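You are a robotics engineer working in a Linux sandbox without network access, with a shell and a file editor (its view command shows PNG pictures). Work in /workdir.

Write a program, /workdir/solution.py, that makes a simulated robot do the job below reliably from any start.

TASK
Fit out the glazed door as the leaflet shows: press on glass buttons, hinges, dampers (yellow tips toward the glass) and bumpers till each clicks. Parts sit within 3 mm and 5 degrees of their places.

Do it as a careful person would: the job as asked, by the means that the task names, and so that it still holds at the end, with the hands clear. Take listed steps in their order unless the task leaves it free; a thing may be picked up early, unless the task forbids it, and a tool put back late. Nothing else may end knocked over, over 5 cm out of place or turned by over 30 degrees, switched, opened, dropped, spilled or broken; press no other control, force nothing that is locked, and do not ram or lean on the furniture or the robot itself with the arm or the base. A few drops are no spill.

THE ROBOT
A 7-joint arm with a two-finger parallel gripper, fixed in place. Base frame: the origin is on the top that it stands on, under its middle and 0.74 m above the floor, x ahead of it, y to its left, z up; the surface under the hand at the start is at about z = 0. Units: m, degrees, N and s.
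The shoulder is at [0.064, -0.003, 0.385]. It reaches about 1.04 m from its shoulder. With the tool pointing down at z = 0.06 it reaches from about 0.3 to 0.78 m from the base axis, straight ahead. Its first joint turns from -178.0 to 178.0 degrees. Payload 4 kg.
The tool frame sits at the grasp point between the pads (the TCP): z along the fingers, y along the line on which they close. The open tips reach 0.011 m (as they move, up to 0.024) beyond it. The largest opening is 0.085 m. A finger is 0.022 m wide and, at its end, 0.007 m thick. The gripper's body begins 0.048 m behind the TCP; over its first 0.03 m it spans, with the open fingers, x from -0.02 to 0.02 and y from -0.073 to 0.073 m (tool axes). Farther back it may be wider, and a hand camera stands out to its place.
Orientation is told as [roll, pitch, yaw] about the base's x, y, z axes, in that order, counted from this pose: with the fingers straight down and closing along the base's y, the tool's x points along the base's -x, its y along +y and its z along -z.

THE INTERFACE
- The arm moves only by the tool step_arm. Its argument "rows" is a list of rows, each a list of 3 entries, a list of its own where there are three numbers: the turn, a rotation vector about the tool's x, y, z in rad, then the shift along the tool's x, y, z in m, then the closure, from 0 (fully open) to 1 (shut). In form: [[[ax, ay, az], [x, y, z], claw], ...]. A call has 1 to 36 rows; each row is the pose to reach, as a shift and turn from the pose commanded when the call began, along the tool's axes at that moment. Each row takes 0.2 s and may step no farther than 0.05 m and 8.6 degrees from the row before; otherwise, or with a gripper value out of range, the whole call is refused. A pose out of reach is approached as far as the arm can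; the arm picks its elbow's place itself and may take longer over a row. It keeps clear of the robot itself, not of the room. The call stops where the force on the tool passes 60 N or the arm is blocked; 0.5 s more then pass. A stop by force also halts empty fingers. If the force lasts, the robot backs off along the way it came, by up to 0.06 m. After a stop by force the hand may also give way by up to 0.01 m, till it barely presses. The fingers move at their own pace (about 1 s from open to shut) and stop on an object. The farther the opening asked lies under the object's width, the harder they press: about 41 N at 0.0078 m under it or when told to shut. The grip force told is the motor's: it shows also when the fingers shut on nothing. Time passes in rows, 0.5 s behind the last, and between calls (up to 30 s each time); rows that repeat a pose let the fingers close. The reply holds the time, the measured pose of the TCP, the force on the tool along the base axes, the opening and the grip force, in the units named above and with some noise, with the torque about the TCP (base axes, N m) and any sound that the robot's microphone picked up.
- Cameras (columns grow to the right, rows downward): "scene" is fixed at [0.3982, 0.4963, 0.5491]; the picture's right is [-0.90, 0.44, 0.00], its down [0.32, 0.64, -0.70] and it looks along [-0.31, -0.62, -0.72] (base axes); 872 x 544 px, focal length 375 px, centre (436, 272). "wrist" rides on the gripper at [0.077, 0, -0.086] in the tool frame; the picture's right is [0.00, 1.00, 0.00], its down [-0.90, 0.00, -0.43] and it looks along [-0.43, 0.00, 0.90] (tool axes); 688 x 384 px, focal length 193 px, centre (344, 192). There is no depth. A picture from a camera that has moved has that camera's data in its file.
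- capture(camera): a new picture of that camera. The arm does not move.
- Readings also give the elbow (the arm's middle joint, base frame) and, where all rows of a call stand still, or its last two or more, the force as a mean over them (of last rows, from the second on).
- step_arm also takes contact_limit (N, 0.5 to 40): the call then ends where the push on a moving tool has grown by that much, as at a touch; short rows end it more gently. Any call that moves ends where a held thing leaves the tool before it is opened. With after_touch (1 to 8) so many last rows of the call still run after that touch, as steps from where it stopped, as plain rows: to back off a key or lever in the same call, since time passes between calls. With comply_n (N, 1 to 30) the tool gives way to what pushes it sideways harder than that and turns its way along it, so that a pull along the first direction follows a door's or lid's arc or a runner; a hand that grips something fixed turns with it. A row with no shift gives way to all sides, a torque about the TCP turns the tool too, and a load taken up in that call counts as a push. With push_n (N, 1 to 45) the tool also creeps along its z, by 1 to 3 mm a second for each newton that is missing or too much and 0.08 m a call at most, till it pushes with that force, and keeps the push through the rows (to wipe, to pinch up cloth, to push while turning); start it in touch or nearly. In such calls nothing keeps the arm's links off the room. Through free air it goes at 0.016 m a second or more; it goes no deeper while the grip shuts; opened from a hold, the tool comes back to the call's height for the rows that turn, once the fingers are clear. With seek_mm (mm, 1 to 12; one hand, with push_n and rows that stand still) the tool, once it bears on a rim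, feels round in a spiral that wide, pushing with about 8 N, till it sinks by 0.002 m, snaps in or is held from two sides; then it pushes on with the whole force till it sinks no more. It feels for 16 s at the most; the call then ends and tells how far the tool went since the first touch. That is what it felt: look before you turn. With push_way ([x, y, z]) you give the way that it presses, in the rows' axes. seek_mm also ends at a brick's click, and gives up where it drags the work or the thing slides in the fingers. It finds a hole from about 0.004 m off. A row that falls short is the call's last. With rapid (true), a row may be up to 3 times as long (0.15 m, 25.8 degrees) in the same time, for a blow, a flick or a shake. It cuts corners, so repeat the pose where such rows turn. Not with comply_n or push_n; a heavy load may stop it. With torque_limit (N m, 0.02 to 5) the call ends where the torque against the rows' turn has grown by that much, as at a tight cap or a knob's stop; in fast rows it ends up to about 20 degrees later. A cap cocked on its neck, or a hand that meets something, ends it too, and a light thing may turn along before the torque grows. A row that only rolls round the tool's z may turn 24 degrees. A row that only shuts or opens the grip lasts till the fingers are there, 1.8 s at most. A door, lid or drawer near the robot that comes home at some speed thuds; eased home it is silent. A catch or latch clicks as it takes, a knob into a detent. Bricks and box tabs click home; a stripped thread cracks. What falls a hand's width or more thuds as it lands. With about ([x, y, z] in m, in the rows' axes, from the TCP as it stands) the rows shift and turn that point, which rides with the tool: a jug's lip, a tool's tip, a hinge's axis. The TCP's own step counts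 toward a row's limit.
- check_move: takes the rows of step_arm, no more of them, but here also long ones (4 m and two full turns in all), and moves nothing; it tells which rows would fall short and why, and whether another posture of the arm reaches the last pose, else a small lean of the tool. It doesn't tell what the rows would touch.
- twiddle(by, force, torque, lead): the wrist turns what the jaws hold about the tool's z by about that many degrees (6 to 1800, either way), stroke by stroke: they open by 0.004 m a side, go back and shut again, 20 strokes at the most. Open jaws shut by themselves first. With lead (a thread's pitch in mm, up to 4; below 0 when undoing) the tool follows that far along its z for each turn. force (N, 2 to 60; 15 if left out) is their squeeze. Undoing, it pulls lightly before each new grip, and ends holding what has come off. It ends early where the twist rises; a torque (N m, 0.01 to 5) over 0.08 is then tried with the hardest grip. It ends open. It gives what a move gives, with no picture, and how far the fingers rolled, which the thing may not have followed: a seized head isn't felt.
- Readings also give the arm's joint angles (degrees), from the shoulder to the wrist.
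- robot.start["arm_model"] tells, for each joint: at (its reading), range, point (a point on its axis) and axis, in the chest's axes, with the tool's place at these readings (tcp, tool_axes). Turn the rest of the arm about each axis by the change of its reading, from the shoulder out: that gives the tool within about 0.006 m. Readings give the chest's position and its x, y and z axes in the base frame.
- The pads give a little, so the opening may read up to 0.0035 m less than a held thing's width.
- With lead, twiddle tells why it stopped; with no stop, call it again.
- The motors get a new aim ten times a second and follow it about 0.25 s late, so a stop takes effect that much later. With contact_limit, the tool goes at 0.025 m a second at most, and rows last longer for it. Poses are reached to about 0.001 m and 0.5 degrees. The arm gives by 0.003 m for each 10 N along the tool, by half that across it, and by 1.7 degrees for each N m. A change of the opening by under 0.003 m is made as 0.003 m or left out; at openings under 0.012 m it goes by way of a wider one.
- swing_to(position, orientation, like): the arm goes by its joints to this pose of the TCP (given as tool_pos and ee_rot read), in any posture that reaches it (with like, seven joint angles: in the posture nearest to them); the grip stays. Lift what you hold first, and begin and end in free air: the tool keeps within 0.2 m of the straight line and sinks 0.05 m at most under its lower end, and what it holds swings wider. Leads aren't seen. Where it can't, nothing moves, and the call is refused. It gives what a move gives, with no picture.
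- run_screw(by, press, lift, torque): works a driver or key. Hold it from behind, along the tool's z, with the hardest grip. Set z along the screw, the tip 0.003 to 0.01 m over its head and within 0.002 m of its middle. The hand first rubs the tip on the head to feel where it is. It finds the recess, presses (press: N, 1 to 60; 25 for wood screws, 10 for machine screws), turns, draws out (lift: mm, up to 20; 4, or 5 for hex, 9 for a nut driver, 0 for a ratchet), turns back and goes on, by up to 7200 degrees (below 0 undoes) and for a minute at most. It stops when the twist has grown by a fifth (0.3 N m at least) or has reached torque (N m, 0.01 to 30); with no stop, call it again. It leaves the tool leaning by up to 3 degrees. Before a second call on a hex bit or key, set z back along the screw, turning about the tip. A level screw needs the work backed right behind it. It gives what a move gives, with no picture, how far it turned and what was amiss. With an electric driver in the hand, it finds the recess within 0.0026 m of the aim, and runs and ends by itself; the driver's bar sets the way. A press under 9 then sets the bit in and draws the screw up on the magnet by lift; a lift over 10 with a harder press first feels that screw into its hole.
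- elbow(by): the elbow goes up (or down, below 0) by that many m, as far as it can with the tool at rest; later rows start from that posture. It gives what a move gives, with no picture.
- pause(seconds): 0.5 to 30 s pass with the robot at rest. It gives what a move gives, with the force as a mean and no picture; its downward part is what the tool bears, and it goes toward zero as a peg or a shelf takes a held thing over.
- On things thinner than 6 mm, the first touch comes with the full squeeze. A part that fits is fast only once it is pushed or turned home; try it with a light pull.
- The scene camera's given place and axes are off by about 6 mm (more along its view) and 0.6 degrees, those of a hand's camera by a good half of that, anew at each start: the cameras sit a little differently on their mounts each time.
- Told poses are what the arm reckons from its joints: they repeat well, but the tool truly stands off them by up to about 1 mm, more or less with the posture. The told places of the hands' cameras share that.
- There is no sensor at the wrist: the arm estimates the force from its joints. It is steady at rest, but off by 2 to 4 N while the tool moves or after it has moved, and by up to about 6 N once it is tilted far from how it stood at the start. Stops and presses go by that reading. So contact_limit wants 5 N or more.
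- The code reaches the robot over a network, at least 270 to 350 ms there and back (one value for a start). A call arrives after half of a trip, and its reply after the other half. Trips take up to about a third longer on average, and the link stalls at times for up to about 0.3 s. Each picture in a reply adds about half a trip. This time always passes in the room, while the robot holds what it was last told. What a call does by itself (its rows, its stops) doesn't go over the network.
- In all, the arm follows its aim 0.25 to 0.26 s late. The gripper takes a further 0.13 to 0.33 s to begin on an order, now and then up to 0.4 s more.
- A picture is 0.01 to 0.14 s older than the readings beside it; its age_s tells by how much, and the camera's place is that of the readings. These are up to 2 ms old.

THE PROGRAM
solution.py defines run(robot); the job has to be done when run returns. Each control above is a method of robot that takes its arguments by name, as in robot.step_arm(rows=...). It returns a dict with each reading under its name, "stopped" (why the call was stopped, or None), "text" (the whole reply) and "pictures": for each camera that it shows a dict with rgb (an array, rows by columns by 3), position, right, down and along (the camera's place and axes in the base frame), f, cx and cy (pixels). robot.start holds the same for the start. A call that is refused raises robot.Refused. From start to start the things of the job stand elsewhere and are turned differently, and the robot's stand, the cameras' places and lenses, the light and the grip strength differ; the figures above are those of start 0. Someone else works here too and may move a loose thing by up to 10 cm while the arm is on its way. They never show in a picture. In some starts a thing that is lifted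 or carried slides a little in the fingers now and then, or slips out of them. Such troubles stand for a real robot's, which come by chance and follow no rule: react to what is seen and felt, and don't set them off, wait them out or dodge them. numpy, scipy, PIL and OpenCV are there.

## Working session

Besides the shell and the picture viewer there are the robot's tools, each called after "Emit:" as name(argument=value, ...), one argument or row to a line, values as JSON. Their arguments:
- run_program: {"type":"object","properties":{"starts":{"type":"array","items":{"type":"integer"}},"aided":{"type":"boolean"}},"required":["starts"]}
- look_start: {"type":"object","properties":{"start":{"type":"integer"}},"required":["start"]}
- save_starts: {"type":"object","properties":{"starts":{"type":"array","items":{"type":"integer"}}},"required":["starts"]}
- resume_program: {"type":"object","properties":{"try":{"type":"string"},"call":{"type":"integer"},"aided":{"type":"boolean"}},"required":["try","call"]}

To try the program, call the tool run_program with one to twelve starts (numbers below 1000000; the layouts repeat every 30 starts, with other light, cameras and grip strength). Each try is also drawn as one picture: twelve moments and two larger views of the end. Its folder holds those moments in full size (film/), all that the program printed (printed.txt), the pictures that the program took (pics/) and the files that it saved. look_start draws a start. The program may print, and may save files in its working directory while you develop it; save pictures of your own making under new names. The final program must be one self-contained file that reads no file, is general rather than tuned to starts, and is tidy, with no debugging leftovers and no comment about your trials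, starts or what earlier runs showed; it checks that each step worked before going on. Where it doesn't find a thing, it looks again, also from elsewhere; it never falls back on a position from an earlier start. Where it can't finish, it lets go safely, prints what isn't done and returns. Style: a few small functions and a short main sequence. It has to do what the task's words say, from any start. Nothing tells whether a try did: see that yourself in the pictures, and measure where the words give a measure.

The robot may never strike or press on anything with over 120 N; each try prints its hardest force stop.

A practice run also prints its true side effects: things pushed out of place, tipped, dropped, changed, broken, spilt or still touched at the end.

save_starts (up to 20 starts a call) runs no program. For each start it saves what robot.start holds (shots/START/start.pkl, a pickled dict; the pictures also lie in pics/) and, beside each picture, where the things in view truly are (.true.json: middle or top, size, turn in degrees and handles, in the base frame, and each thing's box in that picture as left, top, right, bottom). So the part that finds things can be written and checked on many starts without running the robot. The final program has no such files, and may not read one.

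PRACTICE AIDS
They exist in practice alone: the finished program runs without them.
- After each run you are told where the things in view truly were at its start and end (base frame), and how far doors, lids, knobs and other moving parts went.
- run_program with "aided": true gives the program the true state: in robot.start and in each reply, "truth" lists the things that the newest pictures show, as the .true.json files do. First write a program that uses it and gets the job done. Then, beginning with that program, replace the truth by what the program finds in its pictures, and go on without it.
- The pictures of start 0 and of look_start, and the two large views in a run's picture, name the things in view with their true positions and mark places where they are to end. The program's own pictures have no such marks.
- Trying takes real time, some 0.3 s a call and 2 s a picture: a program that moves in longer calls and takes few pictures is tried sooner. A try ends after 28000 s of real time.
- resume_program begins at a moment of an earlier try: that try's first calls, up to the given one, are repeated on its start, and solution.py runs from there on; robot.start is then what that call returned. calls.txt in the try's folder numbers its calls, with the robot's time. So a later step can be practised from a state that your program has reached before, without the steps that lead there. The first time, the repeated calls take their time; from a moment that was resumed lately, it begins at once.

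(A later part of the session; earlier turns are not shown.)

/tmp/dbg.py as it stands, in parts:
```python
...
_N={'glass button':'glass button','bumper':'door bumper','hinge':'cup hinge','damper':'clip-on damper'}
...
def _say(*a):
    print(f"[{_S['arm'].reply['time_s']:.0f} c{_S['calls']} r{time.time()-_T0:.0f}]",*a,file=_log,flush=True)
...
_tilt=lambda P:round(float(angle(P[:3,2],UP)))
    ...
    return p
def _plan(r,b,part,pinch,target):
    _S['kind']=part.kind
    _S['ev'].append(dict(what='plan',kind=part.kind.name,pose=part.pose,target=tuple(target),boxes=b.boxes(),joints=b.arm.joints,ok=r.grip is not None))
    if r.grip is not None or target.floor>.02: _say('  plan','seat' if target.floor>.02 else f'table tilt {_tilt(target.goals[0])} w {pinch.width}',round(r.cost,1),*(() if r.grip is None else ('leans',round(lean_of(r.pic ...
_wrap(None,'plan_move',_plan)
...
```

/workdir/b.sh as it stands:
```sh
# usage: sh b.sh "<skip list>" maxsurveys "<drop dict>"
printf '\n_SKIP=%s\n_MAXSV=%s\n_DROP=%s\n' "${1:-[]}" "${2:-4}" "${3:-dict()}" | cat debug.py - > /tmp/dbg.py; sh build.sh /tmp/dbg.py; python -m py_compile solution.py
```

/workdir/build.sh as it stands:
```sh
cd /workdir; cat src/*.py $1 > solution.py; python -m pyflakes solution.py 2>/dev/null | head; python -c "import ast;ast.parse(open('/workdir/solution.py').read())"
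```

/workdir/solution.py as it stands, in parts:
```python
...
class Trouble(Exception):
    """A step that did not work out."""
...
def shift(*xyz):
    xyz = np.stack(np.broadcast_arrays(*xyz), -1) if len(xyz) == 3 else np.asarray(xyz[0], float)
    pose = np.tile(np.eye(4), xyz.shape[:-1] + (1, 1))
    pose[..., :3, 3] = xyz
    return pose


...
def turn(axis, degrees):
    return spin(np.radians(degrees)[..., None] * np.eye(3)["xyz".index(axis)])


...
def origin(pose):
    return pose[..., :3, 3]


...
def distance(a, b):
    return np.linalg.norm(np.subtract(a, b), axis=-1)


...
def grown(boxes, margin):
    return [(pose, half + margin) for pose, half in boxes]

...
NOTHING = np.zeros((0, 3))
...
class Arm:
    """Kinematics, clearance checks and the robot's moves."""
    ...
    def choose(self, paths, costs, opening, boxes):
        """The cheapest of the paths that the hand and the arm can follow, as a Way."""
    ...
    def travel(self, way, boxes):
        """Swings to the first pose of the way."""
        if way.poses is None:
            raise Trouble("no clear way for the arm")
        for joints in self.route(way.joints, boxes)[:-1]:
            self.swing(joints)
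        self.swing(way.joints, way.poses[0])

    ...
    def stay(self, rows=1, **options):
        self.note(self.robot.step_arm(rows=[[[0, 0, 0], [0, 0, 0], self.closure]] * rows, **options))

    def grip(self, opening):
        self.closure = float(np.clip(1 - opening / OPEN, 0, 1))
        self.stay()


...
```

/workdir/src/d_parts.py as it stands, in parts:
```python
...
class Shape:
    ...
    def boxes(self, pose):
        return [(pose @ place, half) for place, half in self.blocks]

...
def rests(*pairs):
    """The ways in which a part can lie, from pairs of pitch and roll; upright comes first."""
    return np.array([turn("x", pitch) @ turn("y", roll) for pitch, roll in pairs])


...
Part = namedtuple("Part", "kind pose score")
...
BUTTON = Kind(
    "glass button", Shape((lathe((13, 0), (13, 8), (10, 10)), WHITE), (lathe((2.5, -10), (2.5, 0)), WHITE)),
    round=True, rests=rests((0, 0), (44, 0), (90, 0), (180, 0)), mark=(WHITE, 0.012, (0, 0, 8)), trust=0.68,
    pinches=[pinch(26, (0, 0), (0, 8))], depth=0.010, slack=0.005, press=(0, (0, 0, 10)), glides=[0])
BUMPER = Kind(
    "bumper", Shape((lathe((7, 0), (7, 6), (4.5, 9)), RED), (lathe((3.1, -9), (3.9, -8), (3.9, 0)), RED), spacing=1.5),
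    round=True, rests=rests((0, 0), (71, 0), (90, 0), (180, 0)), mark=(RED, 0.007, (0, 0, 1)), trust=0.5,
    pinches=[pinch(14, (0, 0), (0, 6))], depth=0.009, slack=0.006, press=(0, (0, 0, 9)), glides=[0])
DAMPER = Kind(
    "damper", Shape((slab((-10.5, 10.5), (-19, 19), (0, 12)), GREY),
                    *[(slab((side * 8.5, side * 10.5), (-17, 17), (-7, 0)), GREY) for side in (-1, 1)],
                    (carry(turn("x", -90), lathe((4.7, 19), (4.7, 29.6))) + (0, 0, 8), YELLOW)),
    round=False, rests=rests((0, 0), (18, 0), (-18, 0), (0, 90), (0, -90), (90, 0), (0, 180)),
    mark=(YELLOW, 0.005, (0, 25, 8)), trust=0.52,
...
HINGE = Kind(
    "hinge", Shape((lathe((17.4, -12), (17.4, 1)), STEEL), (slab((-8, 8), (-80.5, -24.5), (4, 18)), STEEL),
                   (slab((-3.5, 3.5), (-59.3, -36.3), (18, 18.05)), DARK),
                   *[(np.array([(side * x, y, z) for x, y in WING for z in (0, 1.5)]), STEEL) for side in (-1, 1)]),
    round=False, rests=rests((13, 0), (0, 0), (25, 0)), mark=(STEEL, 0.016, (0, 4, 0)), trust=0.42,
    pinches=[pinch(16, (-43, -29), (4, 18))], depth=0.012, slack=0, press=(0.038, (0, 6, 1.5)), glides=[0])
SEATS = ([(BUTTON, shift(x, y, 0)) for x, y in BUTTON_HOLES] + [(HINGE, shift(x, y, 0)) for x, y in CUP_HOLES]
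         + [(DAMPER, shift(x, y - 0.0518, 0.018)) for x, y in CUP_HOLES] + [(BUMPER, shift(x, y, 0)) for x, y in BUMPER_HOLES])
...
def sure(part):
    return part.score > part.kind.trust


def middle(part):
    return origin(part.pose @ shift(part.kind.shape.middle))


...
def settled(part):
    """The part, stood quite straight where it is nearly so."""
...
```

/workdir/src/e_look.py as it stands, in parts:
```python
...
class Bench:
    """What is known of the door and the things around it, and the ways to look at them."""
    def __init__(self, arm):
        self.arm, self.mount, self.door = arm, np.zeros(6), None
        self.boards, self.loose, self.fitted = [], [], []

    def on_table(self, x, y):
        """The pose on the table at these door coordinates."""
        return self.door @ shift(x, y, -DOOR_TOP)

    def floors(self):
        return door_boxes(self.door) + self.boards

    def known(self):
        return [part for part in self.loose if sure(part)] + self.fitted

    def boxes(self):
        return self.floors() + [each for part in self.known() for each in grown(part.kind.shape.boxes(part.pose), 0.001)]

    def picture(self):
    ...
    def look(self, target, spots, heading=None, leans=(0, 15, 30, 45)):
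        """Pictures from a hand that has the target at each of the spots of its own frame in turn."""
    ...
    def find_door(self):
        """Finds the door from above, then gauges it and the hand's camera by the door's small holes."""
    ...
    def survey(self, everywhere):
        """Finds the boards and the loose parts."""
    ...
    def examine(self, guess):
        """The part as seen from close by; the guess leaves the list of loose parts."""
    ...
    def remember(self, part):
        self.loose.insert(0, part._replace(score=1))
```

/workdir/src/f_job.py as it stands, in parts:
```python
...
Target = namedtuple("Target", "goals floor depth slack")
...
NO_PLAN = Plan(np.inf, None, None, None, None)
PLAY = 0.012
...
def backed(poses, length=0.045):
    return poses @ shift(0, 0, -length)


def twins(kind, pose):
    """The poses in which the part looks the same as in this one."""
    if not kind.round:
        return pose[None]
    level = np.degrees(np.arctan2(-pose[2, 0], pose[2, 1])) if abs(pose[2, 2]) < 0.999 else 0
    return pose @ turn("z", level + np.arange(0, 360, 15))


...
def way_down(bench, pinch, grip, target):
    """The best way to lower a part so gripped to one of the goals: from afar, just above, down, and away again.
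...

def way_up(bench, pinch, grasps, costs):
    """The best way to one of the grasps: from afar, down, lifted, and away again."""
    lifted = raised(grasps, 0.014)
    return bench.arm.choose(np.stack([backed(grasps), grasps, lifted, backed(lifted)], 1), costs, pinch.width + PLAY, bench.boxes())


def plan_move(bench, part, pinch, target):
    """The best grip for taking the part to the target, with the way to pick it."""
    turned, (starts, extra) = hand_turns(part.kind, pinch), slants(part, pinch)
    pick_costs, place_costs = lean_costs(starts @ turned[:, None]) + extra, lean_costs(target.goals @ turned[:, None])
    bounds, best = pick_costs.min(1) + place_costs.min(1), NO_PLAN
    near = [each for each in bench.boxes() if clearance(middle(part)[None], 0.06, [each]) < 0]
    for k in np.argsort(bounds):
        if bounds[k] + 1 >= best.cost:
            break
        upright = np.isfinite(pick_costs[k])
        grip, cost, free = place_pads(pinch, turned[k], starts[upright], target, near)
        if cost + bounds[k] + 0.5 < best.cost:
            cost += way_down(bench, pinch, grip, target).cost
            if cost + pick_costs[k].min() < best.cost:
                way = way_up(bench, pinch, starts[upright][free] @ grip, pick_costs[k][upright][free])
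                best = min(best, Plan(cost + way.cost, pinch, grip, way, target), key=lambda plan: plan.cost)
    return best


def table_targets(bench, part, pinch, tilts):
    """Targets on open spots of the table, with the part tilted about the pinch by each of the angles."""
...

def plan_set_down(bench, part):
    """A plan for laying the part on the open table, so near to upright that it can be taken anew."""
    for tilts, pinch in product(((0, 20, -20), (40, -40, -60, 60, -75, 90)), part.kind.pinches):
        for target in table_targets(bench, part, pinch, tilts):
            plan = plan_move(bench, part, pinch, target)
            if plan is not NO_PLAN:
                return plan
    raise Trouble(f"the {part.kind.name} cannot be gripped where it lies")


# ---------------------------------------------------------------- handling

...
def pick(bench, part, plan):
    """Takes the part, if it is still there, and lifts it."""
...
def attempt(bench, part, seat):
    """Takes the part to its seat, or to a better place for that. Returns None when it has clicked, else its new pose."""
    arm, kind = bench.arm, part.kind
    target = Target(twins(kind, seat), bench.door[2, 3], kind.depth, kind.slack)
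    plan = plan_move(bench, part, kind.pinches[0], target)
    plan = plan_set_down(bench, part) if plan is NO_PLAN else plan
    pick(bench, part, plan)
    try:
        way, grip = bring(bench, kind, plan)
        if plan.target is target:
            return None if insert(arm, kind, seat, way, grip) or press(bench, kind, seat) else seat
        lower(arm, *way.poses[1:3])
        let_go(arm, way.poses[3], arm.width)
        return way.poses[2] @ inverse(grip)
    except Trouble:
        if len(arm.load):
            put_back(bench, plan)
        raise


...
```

View /workdir/v/a.png

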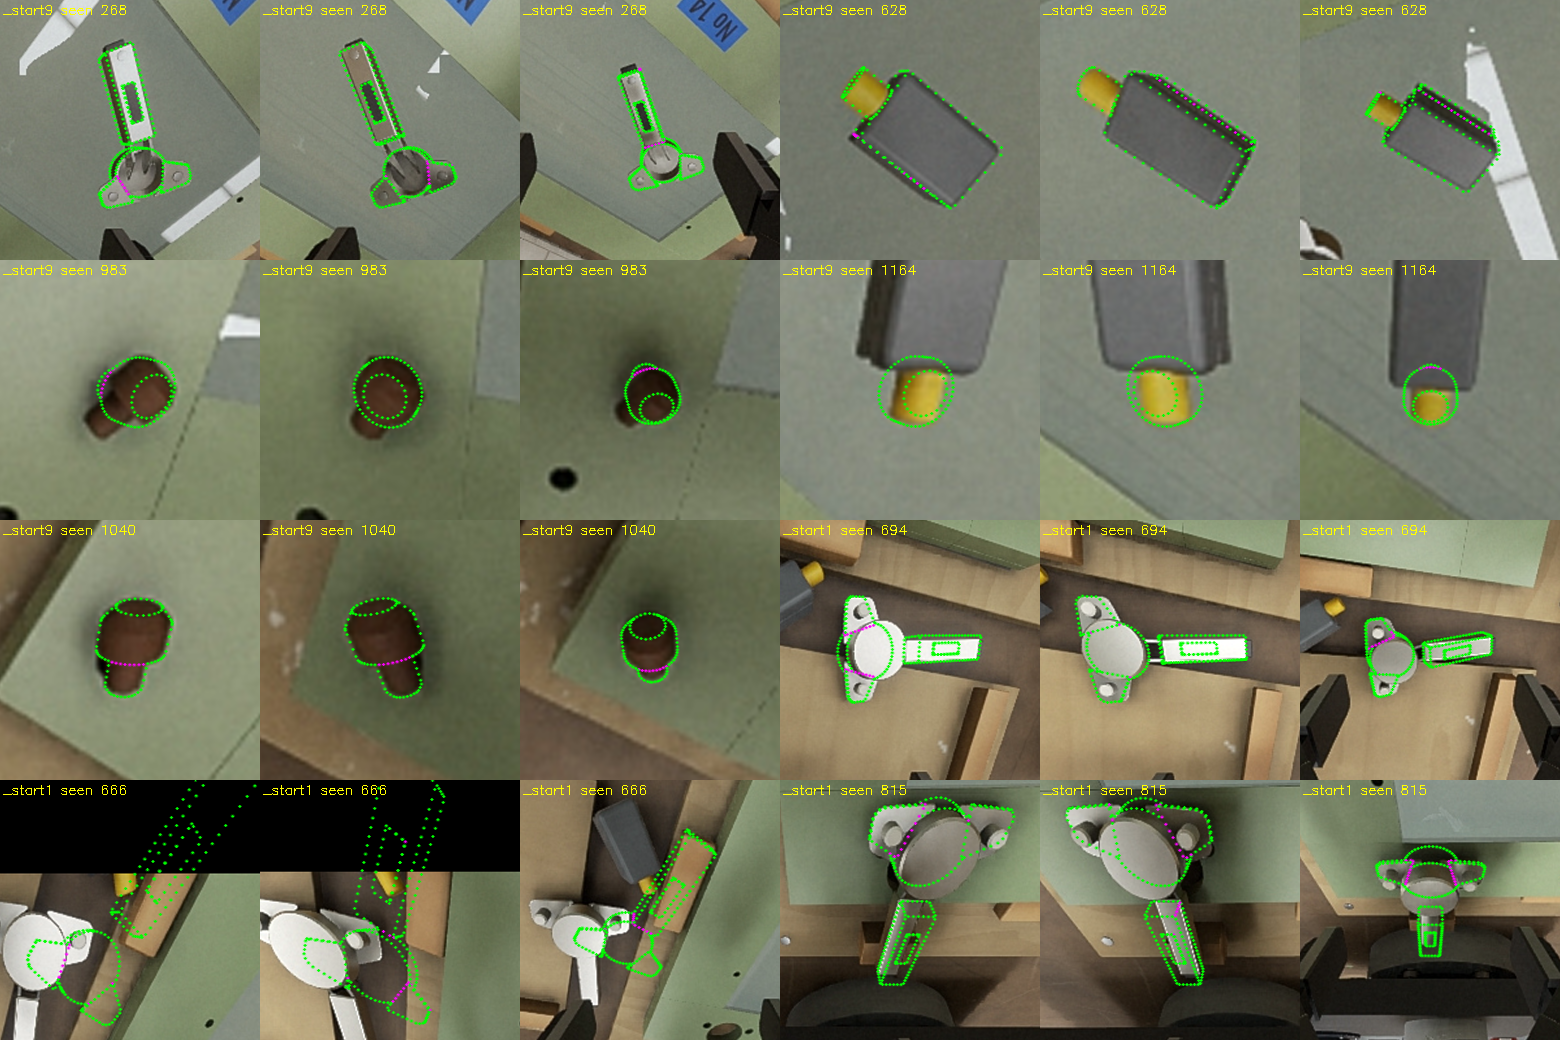

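```bash
cd /workdir && cp -r src src_v1 && python - <<'E'
import re
def sub(f,a,b,n=1):
    s=open(f).read(); assert s.count(a)>=1,(f,a); open(f,'w').write(s.replace(a,b) if n==0 else s.replace(a,b,n))
f='src/e_look.py'
sub(f,'''    def boxes(self):
        return self.floors() + [each for part in self.known() for each in grown(part.kind.shape.boxes(part.pose), 0.001)]
''','''    def boxes(self, room=0):
        """All that is in the way, with so much room kept beside the jig and the boards."""
        parts = [each for part in self.known() for each in part.kind.shape.boxes(part.pose)]
        return grown(self.floors(), np.array([room, room, 0])) + grown(parts, 0.001) + self.bumps
''')
sub(f,"self.boards, self.loose, self.fitted = [], [], []","self.boards, self.bumps, self.loose, self.fitted = [], [], [], []")
f='src/f_job.py'
sub(f,'def way_up(bench, pinch, grasps, costs):','def way_up(arm, pinch, grasps, costs, boxes):')
sub(f,'return bench.arm.choose(np.stack([backed(grasps), grasps, lifted, backed(lifted)], 1), costs, pinch.width + PLAY, bench.boxes())','return arm.choose(np.stack([backed(grasps), grasps, lifted, backed(lifted)], 1), costs, pinch.width + PLAY, boxes)')
sub(f,'def plan_move(bench, part, pinch, target):','def plan_move(bench, part, pinch, target, room):')
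sub(f,'near = [each for each in bench.boxes() if','near = [each for each in bench.boxes(room) if')
sub(f,'way = way_up(bench, pinch, starts[upright][free] @ grip, pick_costs[k][upright][free])','way = way_up(bench.arm, pinch, starts[upright][free] @ grip, pick_costs[k][upright][free], bench.boxes(room))')
s=open(f).read()
a=s.index('def plan_set_down'); b=s.index('# ---------------------------------------------------------------- handling')
s=s[:a]+'''def plans(bench, part, seat):
    """Plans for the part, the safest first: straight to the seat, or to the open table, so near to upright that
    it can be taken anew there."""
    for rooms in ((0.005, 0.0025), (0,)):
        yield from (plan_move(bench, part, part.kind.pinches[0], seat, room) for room in rooms)
        for tilts, pinch in product(((0, 20, -20), (40, -40, -60, 60, -75, 90)), part.kind.pinches):
            yield from (plan_move(bench, part, pinch, target, rooms[-1]) for target in table_targets(bench, part, pinch, tilts))


'''+s[b:]
s=s.replace('''    plan = plan_move(bench, part, kind.pinches[0], target)
    plan = plan_set_down(bench, part) if plan is NO_PLAN else plan
''','''    plan = next((plan for plan in plans(bench, part, target) if plan is not NO_PLAN), None)
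    if plan is None:
        raise Trouble(f"the {kind.name} cannot be gripped where it lies")
''')
open(f,'w').write(s)
f='src/d_parts.py'
sub(f,'rests=rests((13, 0), (0, 0), (25, 0))','rests=rests((13, 0), (0, 0), (25, 0), (180, 0), (0, 65), (0, -65))')
sub('debug.py','def _plan(r,b,part,pinch,target):','def _plan(r,b,part,pinch,target,room):')
sub('debug.py',"round(r.cost,1),","round(r.cost,1),'room',room,")
E
cat > collect2.py <<'E'

def _collect(robot):
    b=Bench(Arm(robot)); arm=b.arm; b.find_door(); b.survey(False); rng=_rng; ALL={}
    def truth_near(kind,c,r):
        T=[t for t in _S['last'] if t['name']==_N[kind.name] and distance(t['centre'][:2],c[:2])<r]
        return T
    parts=[p for p in b.loose if sure(p)]; rng.shuffle(parts:=list(parts)) if 0 else None
    order=[]
    for kind,n in ((HINGE,2),(BUMPER,2),(DAMPER,2),(BUTTON,2)): order+=[p for p in parts if p.kind is kind][:n]
    for part in order:
        kind=part.kind; part=b.examine(part)
        for rep in range(_REPS):
            try:
                seat=b.door@[s for k,s in SEATS if k is kind][0]
                target=Target(twins(kind,seat),b.door[2,3],kind.depth,kind.slack); part=settled(part)
                plan=next((p for p in plans(b,part,target) if p is not NO_PLAN),None)
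                if plan is None: _say('NO PLAN'); break
                pick(b,part,plan)
                others=[t['centre'] for t in _S['last'] if t['name']==_N[kind.name] and distance(t['centre'][:2],middle(part)[:2])>.03]+[middle(p) for p in b.known() if p.kind is kind]
                u=rng.random(); spot=b.on_table(rng.uniform(-.18,.18),rng.uniform(-.15,.1)) if u<.6 else b.on_table(rng.uniform(-.4,.4),rng.uniform(-.18,.05))
                W=way_down(b,plan.pinch,plan.grip,plan.target); H=(W.poses[0] if rng.random()<.5 else arm.pose).copy()
                H=turn('z',np.arange(0,360,20.))@H; H[:,:3,3]=(*spot[:2,3],rng.uniform(.075,.1))
                way=arm.choose(H[:,None],rng.random(len(H)),arm.width,b.boxes()); arm.travel(way,b.boxes())
                arm.load=NOTHING; arm.grip(arm.width+.006); arm.stay(3); here=origin(arm.pose); _say('  TEST DROP at',here)
                b.look(np.r_[here[:2],.03],[(.08,0,.13)]); _S['ev'].append(dict(what='drop',kind=kind.name,pics=[len(_S['pics'])-1],t=arm.reply['time_s'],here=here,boxes=b.floors()))
                T=[t for t in truth_near(kind,here,.5) if all(distance(t['centre'][:2],o[:2])>.012 for o in others)]
                if not T: _say('LOST'); part=None; break
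                t=min(T,key=lambda t:distance(t['centre'],here)); _say('  fell',round(distance(t['centre'][:2],here[:2]),3),t['centre'],'tilt',t['tilt'])
                P=shift(t['centre'])@turn('z',t['yaw'])@turn('x' if kind is not DAMPER else 'y',float(t['tilt']))@shift(-kind.shape.middle)
                if kind.round: P=shift(np.array(t['centre'])+rng.normal(0,.002,3)*(1,1,0))
                part=b.examine(Part(kind,P,1))
                if distance(middle(part),t['centre'])>.004 or abs(_tilt(part.pose)-t['tilt'])>12:
                    _say('WRONG FIT'); b.bumps.append((shift(t['centre']),np.array([.012,.012,.012])*(3 if kind is HINGE else 1))); part=None; break
            except Dropped: _say('chance drop'); part=None; break
            except Trouble as e: _say('trouble',e); break
        if part is not None: b.remember(part)
_run=_collect
E
printf '\n_SKIP=[]\n_MAXSV=2\n_DROP={}\n_REPS=3\n' | cat debug.py - collect2.py > /tmp/dbg.py; sh build.sh /tmp/dbg.py; python -m py_compile solution.py
```

```text
(no output)
```

Emit:
run_program(
  starts=[2,3,7,8],
  aided=true,
)

```text
start 2: the program ran to its end; ended at 1293 s after 675 calls; force stops 0; side effects: none; picture: runs/026_start2/film.png
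truly, at the start (base frame, m): glass button middle [0.64, -0.187, 0.01], turned -148.0 degrees; glass button middle [0.541, -0.278, 0.01], turned 153.0 degrees; glass button middle [0.393, -0.195, 0.01], turned -179.0 degrees; glass button middle [0.67, 0.072, 0.01], turned 32.0 degrees; cup hinge middle [0.045, 0.502, 0.013], turned -18.0 degrees; cup hinge middle [0.036, 0.296, 0.023], turned -46.0 degrees; clip-on damper middle [0.203, 0.442, 0.01], turned 68.0 degrees; clip-on damper middle [-0.011, 0.378, 0.018], turned -36.0 degrees; door bumper middle [0.603, 0.04, 0.007], turned -22.0 degrees; door bumper middle [0.354, -0.277, 0.007], turned 117.0 degrees; glazed door middle [0.361, 0.149, 0.025], turned -45.0 degrees; peg block middle [0.537, -0.134, 0.009], turned -45.0 degrees
truly, at the end (base frame, m): glass button middle [0.64, -0.187, 0.01], turned -148.0 degrees; glass button middle [0.476, -0.312, 0.01], turned -47.0 degrees; glass button middle [0.393, -0.195, 0.01], turned -179.0 degrees; glass button middle [0.128, 0.279, 0.008], turned -119.0 degrees; cup hinge middle [0.333, 0.244, 0.045], turned -49.0 degrees; cup hinge middle [0.129, 0.344, 0.017], turned 16.0 degrees; clip-on damper middle [0.632, -0.26, 0.01], turned -88.0 degrees; clip-on damper middle [0.523, 0.119, 0.044], turned 16.0 degrees; door bumper middle [0.255, 0.376, 0.006], turned -41.0 degrees; door bumper middle [0.306, 0.303, 0.043], turned -50.0 degrees; peg block middle [0.537, -0.134, 0.009], turned -45.0 degrees
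fitted 0 clicks 0 real 549

start 3: the program ran to its end; ended at 900 s after 481 calls; force stops 0; side effects: none; picture: runs/026_start3/film.png
truly, at the start (base frame, m): glass button middle [0.217, -0.678, 0.01], turned -35.0 degrees; glass button middle [0.319, -0.497, 0.01], turned 92.0 degrees; glass button middle [0.448, -0.507, 0.01], turned -25.0 degrees; glass button middle [0.452, -0.567, 0.01], turned -35.0 degrees; cup hinge middle [0.185, 0.234, 0.011], turned -102.0 degrees; cup hinge middle [0.244, 0.046, 0.023], turned -90.0 degrees; clip-on damper middle [0.29, 0.22, 0.01], turned 156.0 degrees; clip-on damper middle [0.559, 0.075, 0.01], turned -82.0 degrees; leaflet middle [0.655, -0.256, 0.133], turned -92.0 degrees; glazed door middle [0.36, -0.25, 0.025], turned -90.0 degrees; hinge board middle [0.285, 0.085, 0.012], turned -90.0 degrees
truly, at the end (base frame, m): glass button middle [0.217, -0.678, 0.01], turned -35.0 degrees; glass button middle [0.319, -0.497, 0.01], turned 92.0 degrees; glass button middle [0.398, -0.59, 0.01], turned -34.0 degrees; glass button middle [0.39, -0.171, 0.047], turned 55.0 degrees; cup hinge middle [0.254, -0.317, 0.044], turned -112.0 degrees; cup hinge middle [0.284, 0.115, 0.019], turned 101.0 degrees; clip-on damper middle [0.431, -0.611, 0.011], turned 120.0 degrees; clip-on damper middle [0.365, 0.248, 0.01], turned -172.0 degrees; door bumper middle [0.185, -0.002, 0.009], turned 48.0 degrees; door bumper middle [0.286, -0.202, 0.043], turned 3.0 degrees; peg block middle [0.285, -0.575, 0.009], turned -90.0 degrees; glazed door middle [0.36, -0.25, 0.025], turned -90.0 degrees; leaflet middle [0.655, -0.256, 0.133], turned -92.0 degrees; tub of wood filler middle [0.645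, -0.85, 0.034], turned -77.0 degrees
fitted 0 clicks 0 real 377

start 7: the program ran to its end; ended at 1174 s after 637 calls; force stops 0; side effects: none; picture: runs/026_start7/film.png
truly, at the start (base frame, m): glass button middle [0.132, -0.304, 0.01], turned 162.0 degrees; glass button middle [0.492, -0.279, 0.01], turned 123.0 degrees; glass button middle [0.192, -0.236, 0.01], turned 14.0 degrees; glass button middle [0.413, -0.396, 0.01], turned -117.0 degrees; cup hinge middle [0.249, 0.421, 0.011], turned -78.0 degrees; cup hinge middle [0.189, 0.28, 0.023], turned -82.0 degrees; clip-on damper middle [0.399, 0.408, 0.01], turned 18.0 degrees; clip-on damper middle [0.394, 0.298, 0.01], turned 157.0 degrees; door bumper middle [0.283, -0.463, 0.007], turned 151.0 degrees; door bumper middle [0.07, -0.236, 0.007], turned 106.0 degrees; peg block middle [0.285, -0.325, 0.009], turned -90.0 degrees; leaflet middle [0.658, -0.025, 0.133], turned -89.0 degrees; glazed door middle [0.36, 0.0, 0.025], turned -90.0 degrees
truly, at the end (base frame, m): glass button middle [0.132, -0.304, 0.01], turned 162.0 degrees; glass button middle [0.236, -0.11, 0.029], turned -38.0 degrees; glass button middle [0.192, -0.236, 0.01], turned 14.0 degrees; glass button middle [0.431, -0.146, 0.044], turned -161.0 degrees; cup hinge middle [0.291, 0.359, 0.023], turned 145.0 degrees; cup hinge middle [0.404, 0.093, 0.045], turned -47.0 degrees; clip-on damper middle [0.415, 0.178, 0.045], turned 113.0 degrees; clip-on damper middle [0.475, -0.325, 0.011], turned 141.0 degrees; door bumper middle [0.402, -0.025, 0.041], turned -78.0 degrees; door bumper middle [0.244, 0.107, 0.029], turned -14.0 degrees; glazed door middle [0.36, 0.0, 0.025], turned -90.0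 degrees; leaflet middle [0.658, -0.025, 0.133], turned -89.0 degrees; peg block middle [0.285, -0.325, 0.009], turned -90.0 degrees
fitted 0 clicks 0 real 508

start 8: the program ran to its end; ended at 1024 s after 545 calls; force stops 0; side effects: none; picture: runs/026_start8/film.png
truly, at the start (base frame, m): glass button middle [0.645, -0.012, 0.01], turned 13.0 degrees; glass button middle [0.484, -0.252, 0.01], turned -39.0 degrees; glass button middle [0.447, -0.356, 0.01], turned 29.0 degrees; glass button middle [0.55, -0.091, 0.01], turned 141.0 degrees; cup hinge middle [0.264, 0.473, 0.011], turned -135.0 degrees; cup hinge middle [0.021, 0.46, 0.011], turned -121.0 degrees; clip-on damper middle [0.07, 0.304, 0.018], turned 110.0 degrees; clip-on damper middle [0.238, 0.282, 0.01], turned -31.0 degrees; door bumper middle [0.649, -0.229, 0.007], turned 180.0 degrees; door bumper middle [0.419, -0.219, 0.007], turned 30.0 degrees; peg block middle [0.573, -0.17, 0.009], turned -45.0 degrees; glazed door middle [0.396, 0.113, 0.025], turned -45.0 degrees; leaflet middle [0.642, 0.295, 0.133], turned -43.0 degrees
truly, at the end (base frame, m): glass button middle [0.356, -0.066, 0.025], turned 47.0 degrees; glass button middle [0.429, -0.338, 0.013], turned -54.0 degrees; glass button middle [0.447, -0.357, 0.01], turned 29.0 degrees; glass button middle [0.55, -0.091, 0.01], turned 141.0 degrees; cup hinge middle [0.366, 0.027, 0.045], turned -114.0 degrees; cup hinge middle [0.036, 0.462, 0.011], turned -127.0 degrees; clip-on damper middle [0.575, 0.049, 0.044], turned 90.0 degrees; clip-on damper middle [0.492, 0.188, 0.044], turned 111.0 degrees; door bumper middle [0.325, 0.101, 0.041], turned 70.0 degrees; door bumper middle [0.5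, -0.023, 0.041], turned -160.0 degrees; peg block middle [0.573, -0.17, 0.009], turned -45.0 degrees
fitted 0 clicks 0 real 537
```

```bash
cd /workdir; for s in 2 3; do echo "=== $s"; cut -c1-150 runs/026_start$s/log.txt | grep -v "TEST DROP\|survey\|plan seat inf"; done
```

```text
=== 2
[60 c25 r29] door [0.361 0.148 0.034] -45.08 [ 0.001 -0.001  0.001  0.004  0.003  0.001]
[212 c102 r94] seen hinge [0.036 0.296 0.023] tilt 1 score 0.55 err [ 0.2 -0.2 -0.4] true tilt 0 yaw -46.0
[212 c102 r95]   plan seat 2.1 room 0.005 leans 14 15 grip [  0.  -37.    4.5]
[253 c120 r108]   fell 0.004 [0.322, 0.06, 0.045] tilt 13
[263 c127 r114] seen hinge [0.323 0.059 0.045] tilt 13 score 0.42 err [ 1.  -0.9 -0. ] true tilt 13 yaw -90.0
[263 c127 r115]   plan seat 1.8 room 0.005 leans 12 25 grip [ -0.  -39.2   5.9]
[300 c146 r127]   fell 0.003 [0.369, 0.074, 0.045] tilt 13
[312 c153 r133] seen hinge [0.369 0.074 0.045] tilt 13 score 0.36 err [-0.5  0.2 -0.1] true tilt 13 yaw -50.0
[312 c153 r134]   plan seat 1.8 room 0.005 leans 7 20 grip [  0.  -38.2   4.9]
[337 c164 r144]     swing_to heard None stopped the held thing left the tool; the commanded pose is now the measured one w 0.0
[339 c164 r144] chance drop
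[352 c172 r151] seen hinge [0.045 0.502 0.012] tilt 7 score 0.49 err [ 0.   0.5 -0.7] true tilt 7 yaw -18.0
[352 c172 r151]   plan seat 1.2 room 0.005 leans 8 15 grip [  0.  -37.8   4.2]
[392 c191 r166]   fell 0.005 [0.334, 0.035, 0.045] tilt 13
[401 c198 r173] seen hinge [0.334 0.035 0.045] tilt 13 score 0.42 err [0.1 0.2 0. ] true tilt 13 yaw -68.0
[401 c198 r174]   plan seat 1.7 room 0.005 leans 12 25 grip [ -0.  -39.2   5.9]
[444 c218 r188]   fell 0.009 [0.264, 0.126, 0.045] tilt 13
[454 c225 r194] seen hinge [0.264 0.126 0.045] tilt 13 score 0.38 err [-0.3  0.1 -0. ] true tilt 13 yaw -48.0
[454 c225 r195]   plan seat 2.2 room 0.005 leans 17 30 grip [ -0.  -39.4   6.6]
[491 c244 r205]   fell 0.009 [0.333, 0.244, 0.045] tilt 13
[501 c251 r211] seen hinge [0.334 0.244 0.045] tilt 13 score 0.4 err [ 0.8  0.1 -0.2] true tilt 13 yaw -49.0
[518 c259 r217] seen bumper [ 0.354 -0.277  0.007] tilt 90 score 0.63 err [-0.4 -0.3 -0.1] true tilt 90 yaw 117.0
[518 c259 r218]   plan seat 5.9 room 0.005 leans 15 75 grip [-0.  -3.2  9.1]
[572 c286 r235]   fell 0.004 [0.412, -0.011, 0.043] tilt 0
[581 c293 r239] seen bumper [ 0.412 -0.011  0.043] tilt 0 score 0.65 err [-0.3 -0.3 -0.1] true tilt 0 yaw -66.0
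[581 c293 r240]   plan seat 0.8 room 0.005 leans 0 0 grip [ 0.   0.  -0.5]
[610 c311 r249]   fell 0.0 [0.4, 0.153, 0.043] tilt 0
[619 c318 r253] seen bumper [0.4   0.153 0.043] tilt 0 score 0.62 err [-0.  -0.2 -0.1] true tilt 0 yaw -30.0
[619 c318 r254]   plan seat 0.6 room 0.005 leans 0 0 grip [ 0.   0.  -0.5]
[646 c333 r263]   fell 0.0 [0.306, 0.303, 0.043] tilt 0
[655 c340 r267] seen bumper [0.306 0.303 0.043] tilt 0 score 0.62 err [-0.4 -0.1  0. ] true tilt 0 yaw -50.0
[670 c350 r273] seen bumper [0.603 0.04  0.007] tilt 90 score 0.62 err [ 0.4 -0.3 -0.1] true tilt 90 yaw -22.0
[670 c350 r275]   plan seat 5.6 room 0.005 leans 15 75 grip [-0.  -3.2  9.1]
[693 c361 r282] trouble no clear route
[706 c369 r291] seen damper [0.202 0.442 0.009] tilt 0 score 0.64 err [-0.9 -0.4 -0.5] true tilt 0 yaw 68.0
[706 c369 r291]   plan seat 1.8 room 0.005 leans 10 10 grip [-0.  -1.8  0.2]
[745 c388 r305]   fell 0.028 [0.421, 0.256, 0.044] tilt 0
[754 c395 r310] seen damper [0.421 0.256 0.044] tilt 0 score 0.53 err [ 0.1 -0.4 -0.2] true tilt 0 yaw -114.0
[754 c395 r311]   plan seat 1.1 room 0.005 leans 15 15 grip [ 0.  -1.9 -1.2]
[784 c412 r321]   fell 0.088 [0.632, -0.26, 0.01] tilt 180
[794 c419 r327] seen damper [ 0.642 -0.26   0.01 ] tilt 180 score 0.35 err [ 9.7  0.1 -0.2] true tilt 180 yaw -88.0
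[794 c419 r327] WRONG FIT
[815 c431 r337] seen damper [-0.01   0.378  0.018] tilt 0 score 0.6 err [ 1.  -0.1 -0.3] true tilt 0 yaw -36.0
[815 c431 r337]   plan seat 2.0 room 0.005 leans 15 15 grip [ 0.  -1.3  1.2]
[860 c456 r353]   fell 0.007 [0.524, 0.11, 0.044] tilt 0
[870 c463 r358] seen damper [0.524 0.11  0.044] tilt 0 score 0.47 err [ 0.3  0.4 -0.1] true tilt 0 yaw 20.0
[870 c463 r358]   plan seat 1.1 room 0.005 leans 15 15 grip [ 0.  -1.9 -1.2]
[889 c475 r365]     swing_to heard None stopped the held thing left the tool; the commanded pose is now the measured one w 0.0
[891 c475 r365] chance drop
[903 c483 r371] seen glass button [0.67  0.072 0.01 ] tilt 0 score 0.87 err [-0.1 -0.2 -0.2] true tilt 0 yaw 32.0
[903 c483 r372]   plan seat 1.2 room 0.005 leans 0 0 grip [ 0.   0.  -0.5]
[950 c507 r386]   fell 0.002 [0.394, -0.062, 0.044] tilt 0
[964 c515 r391] seen glass button [ 0.394 -0.063  0.044] tilt 0 score 0.76 err [-0.5 -0.6 -0.2] true tilt 0 yaw 110.0
[964 c515 r391]   plan seat 0.8 room 0.005 leans 0 0 grip [ 0.   0.  -0.5]
[1003 c535 r403]   fell 0.021 [0.138, 0.286, 0.009] tilt 50
[1013 c542 r408] seen glass button [0.138 0.285 0.009] tilt 44 score 0.71 err [-0.4 -0.9  0. ] true tilt 50 yaw -44.0
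[1013 c542 r413]   plan seat 3.5 room 0.005 leans 16 55 grip [0.  6.8 8.4]
[1060 c563 r427]   fell 0.078 [0.128, 0.279, 0.008] tilt 43
[1073 c572 r433] seen glass button [0.129 0.279 0.009] tilt 44 score 0.7 err [ 0.6 -0.1  0.8] true tilt 43 yaw -119.0
[1094 c583 r440] seen glass button [ 0.541 -0.279  0.01 ] tilt 0 score 0.86 err [ 0.5 -0.9 -0.3] true tilt 0 yaw 153.0
[1094 c583 r440]   plan seat 0.4 room 0.005 leans 0 0 grip [ 0.   0.  -0.5]
[1128 c602 r450]   fell 0.037 [0.262, 0.151, 0.044] tilt 180
[1138 c609 r455] seen glass button [0.262 0.151 0.044] tilt 180 score 0.47 err [-0.   0.2 -0.2] true tilt 180 yaw -85.0
[1138 c609 r457]   plan table tilt 60 w 0.026000000000000002 7.4 room 0.0025 leans 70 50 grip [-0.   4.4 -2.4]
[1195 c636 r478]   fell 0.029 [0.214, 0.03, 0.02] tilt 43
[1208 c643 r484] seen glass button [0.213 0.03  0.02 ] tilt 43 score 0.56 err [-0.6 -0.4 -0.1] true tilt 43 yaw 43.0
[1208 c643 r524]   plan seat 6.9 room 0 leans 32 75 grip [-0.  -3.9 10.7]
[1281 c668 r545]   fell 0.103 [0.476, -0.312, 0.01] tilt 180
[1292 c675 r549] seen glass button [ 0.475 -0.312  0.01 ] tilt 180 score 0.76 err [-0.6 -0.2 -0.4] true tilt 180 yaw -47.0
=== 3
[42 c21 r24] door [ 0.36  -0.251  0.034] -89.98 [ 0.002  0.001 -0.004  0.001  0.005 -0.003]
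[188 c93 r87] seen hinge [0.244 0.045 0.023] tilt 1 score 0.59 err [-0.1 -0.6 -0.2] true tilt 0 yaw -90.0
[188 c93 r88]   plan seat 2.4 room 0.005 leans 19 20 grip [  0.  -37.3   5.1]
[222 c111 r101]   fell 0.004 [0.271, -0.287, 0.045] tilt 13
[232 c118 r107] seen hinge [ 0.271 -0.288  0.045] tilt 13 score 0.39 err [ 0.  -0.7  0.2] true tilt 13 yaw -50.0
[232 c118 r107]   plan seat 1.0 room 0.005 leans 8 5 grip [  0.  -36.7   3. ]
[267 c136 r117]   fell 0.003 [0.315, -0.305, 0.045] tilt 13
[276 c143 r122] seen hinge [ 0.315 -0.305  0.045] tilt 13 score 0.38 err [0.1 0.1 0.2] true tilt 13 yaw -50.0
[276 c143 r122]   plan seat 0.7 room 0.005 leans 8 5 grip [  0.  -36.7   3. ]
[316 c162 r136]   fell 0.018 [0.284, 0.115, 0.019] tilt 13
[326 c169 r142] seen hinge [0.283 0.115 0.019] tilt 14 score 0.57 err [-0.8  0.   0.3] true tilt 13 yaw 101.0
[338 c176 r148] seen hinge [0.185 0.234 0.011] tilt 13 score 0.54 err [ 0.3 -0.4  0.5] true tilt 13 yaw -102.0
[338 c176 r149]   plan seat 2.6 room 0.005 leans 10 15 grip [  0.  -37.8   4.2]
[373 c194 r163]   fell 0.01 [0.257, -0.313, 0.044] tilt 15
[387 c202 r171] seen hinge [ 0.257 -0.313  0.045] tilt 14 score 0.43 err [-0.2 -0.1  1.2] true tilt 15 yaw -113.0
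[387 c202 r172]   plan seat 1.4 room 0.005 leans 1 15 grip [  0.  -37.8   4.2]
[409 c213 r178]     step_arm heard None stopped stopped in row 4: the held thing left the tool; the commanded pose is now the measured one w 0.0
[410 c213 r178]   ! pick the part has left the fingers
[410 c213 r178] chance drop
[410 c214 r179]     swing_to heard None stopped the held thing left the tool; the commanded pose is now the measured one w 0.0
[412 c214 r180]   plan seat 7.0 room 0.005 leans 20 70 grip [-0.  -2.2  6.2]
[455 c236 r196]   fell 0.02 [0.286, -0.202, 0.043] tilt 180
[466 c243 r200] seen bumper [ 0.285 -0.202  0.038] tilt 11 score 0.54 err [-0.6 -0.  -5.4] true tilt 180 yaw 3.0
[466 c243 r200] WRONG FIT
[478 c250 r205] seen bumper [ 0.141 -0.665  0.007] tilt 90 score 0.61 err [ 0.5 -0.3  0. ] true tilt 90 yaw 152.0
[478 c250 r215]   plan table tilt 20 w 0.014 2.8 room 0.0025 leans 10 60 grip [ 0.  -3.9  2.3]
[527 c272 r229]   fell 0.045 [0.186, -0.005, 0.009] tilt 180
[538 c279 r235] seen bumper [ 0.186 -0.005  0.009] tilt 180 score 0.54 err [-0.3 -0.5  0. ] true tilt 180 yaw 49.0
[538 c279 r241]   plan table tilt 90 w 0.014 7.6 room 0.0025 leans 35 55 grip [ 0.  -0.9  1.7]
[567 c291 r248]   ! pick the fingers missed the bumper
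[567 c291 r248] trouble the fingers missed the bumper
[585 c302 r255] seen damper [0.559 0.075 0.01 ] tilt 0 score 0.72 err [ 0.2 -0.4 -0.2] true tilt 0 yaw -82.0
[585 c302 r256]   plan seat 2.2 room 0.005 leans 11 5 grip [ 0.   0.6 -0.5]
[623 c325 r267]   fell 0.012 [0.43, -0.31, 0.044] tilt 0
[632 c332 r271] seen damper [ 0.429 -0.311  0.044] tilt 0 score 0.43 err [-0.8 -1.   0.1] true tilt 0 yaw -175.0
[632 c332 r271]   plan seat 0.7 room 0.005 leans 0 0 grip [ 0. -0. -1.]
[650 c341 r277] trouble no clear way for the arm
[666 c350 r286] seen damper [0.29  0.219 0.01 ] tilt 0 score 0.64 err [-0.4 -0.6 -0.4] true tilt 0 yaw 156.0
[666 c350 r287]   plan seat 2.1 room 0.005 leans 10 10 grip [0.  1.8 0.2]
[714 c371 r302]   fell 0.002 [0.23, -0.177, 0.044] tilt 0
[723 c378 r308] seen damper [ 0.23  -0.177  0.044] tilt 0 score 0.6 err [-0.5  0.  -0. ] true tilt 0 yaw 35.0
[723 c378 r309]   plan seat 2.0 room 0.005 leans 10 10 grip [0.  2.5 0.4]
[764 c402 r324]   fell 0.038 [0.431, -0.61, 0.011] tilt 90
[778 c410 r329] seen damper [ 0.421 -0.615  0.01 ] tilt 0 score 0.28 err [-9.9 -5.1 -1. ] true tilt 90 yaw 122.0
[778 c410 r329] WRONG FIT
[789 c417 r334] seen glass button [ 0.452 -0.568  0.01 ] tilt 0 score 0.9 err [ 0.4 -0.6  0. ] true tilt 0 yaw -35.0
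[789 c417 r334]   plan seat 0.5 room 0.005 leans 0 0 grip [ 0.   0.  -0.5]
[826 c439 r348]   fell 0.049 [0.429, 0.082, 0.01] tilt 180
[837 c446 r352] seen glass button [0.429 0.081 0.01 ] tilt 180 score 0.79 err [-0.3 -0.8 -0.2] true tilt 180 yaw 5.0
[837 c446 r356]   plan table tilt 75 w 0.026000000000000002 5.0 room 0.0025 leans 55 50 grip [-0.   5.5 -0.4]
[866 c461 r366]     swing_to heard None stopped the held thing left the tool; the commanded pose is now the measured one w 0.0
[868 c461 r366] chance drop
[884 c472 r373] seen glass button [ 0.448 -0.508  0.01 ] tilt 0 score 0.9 err [-0.3 -0.6 -0.1] true tilt 0 yaw -25.0
[884 c472 r373]   plan seat 0.3 room 0.005 leans 0 0 grip [ 0.   0.  -0.5]
[900 c481 r377]   ! pick the fingers missed the glass button
[900 c481 r377] trouble the fingers missed the glass button
```

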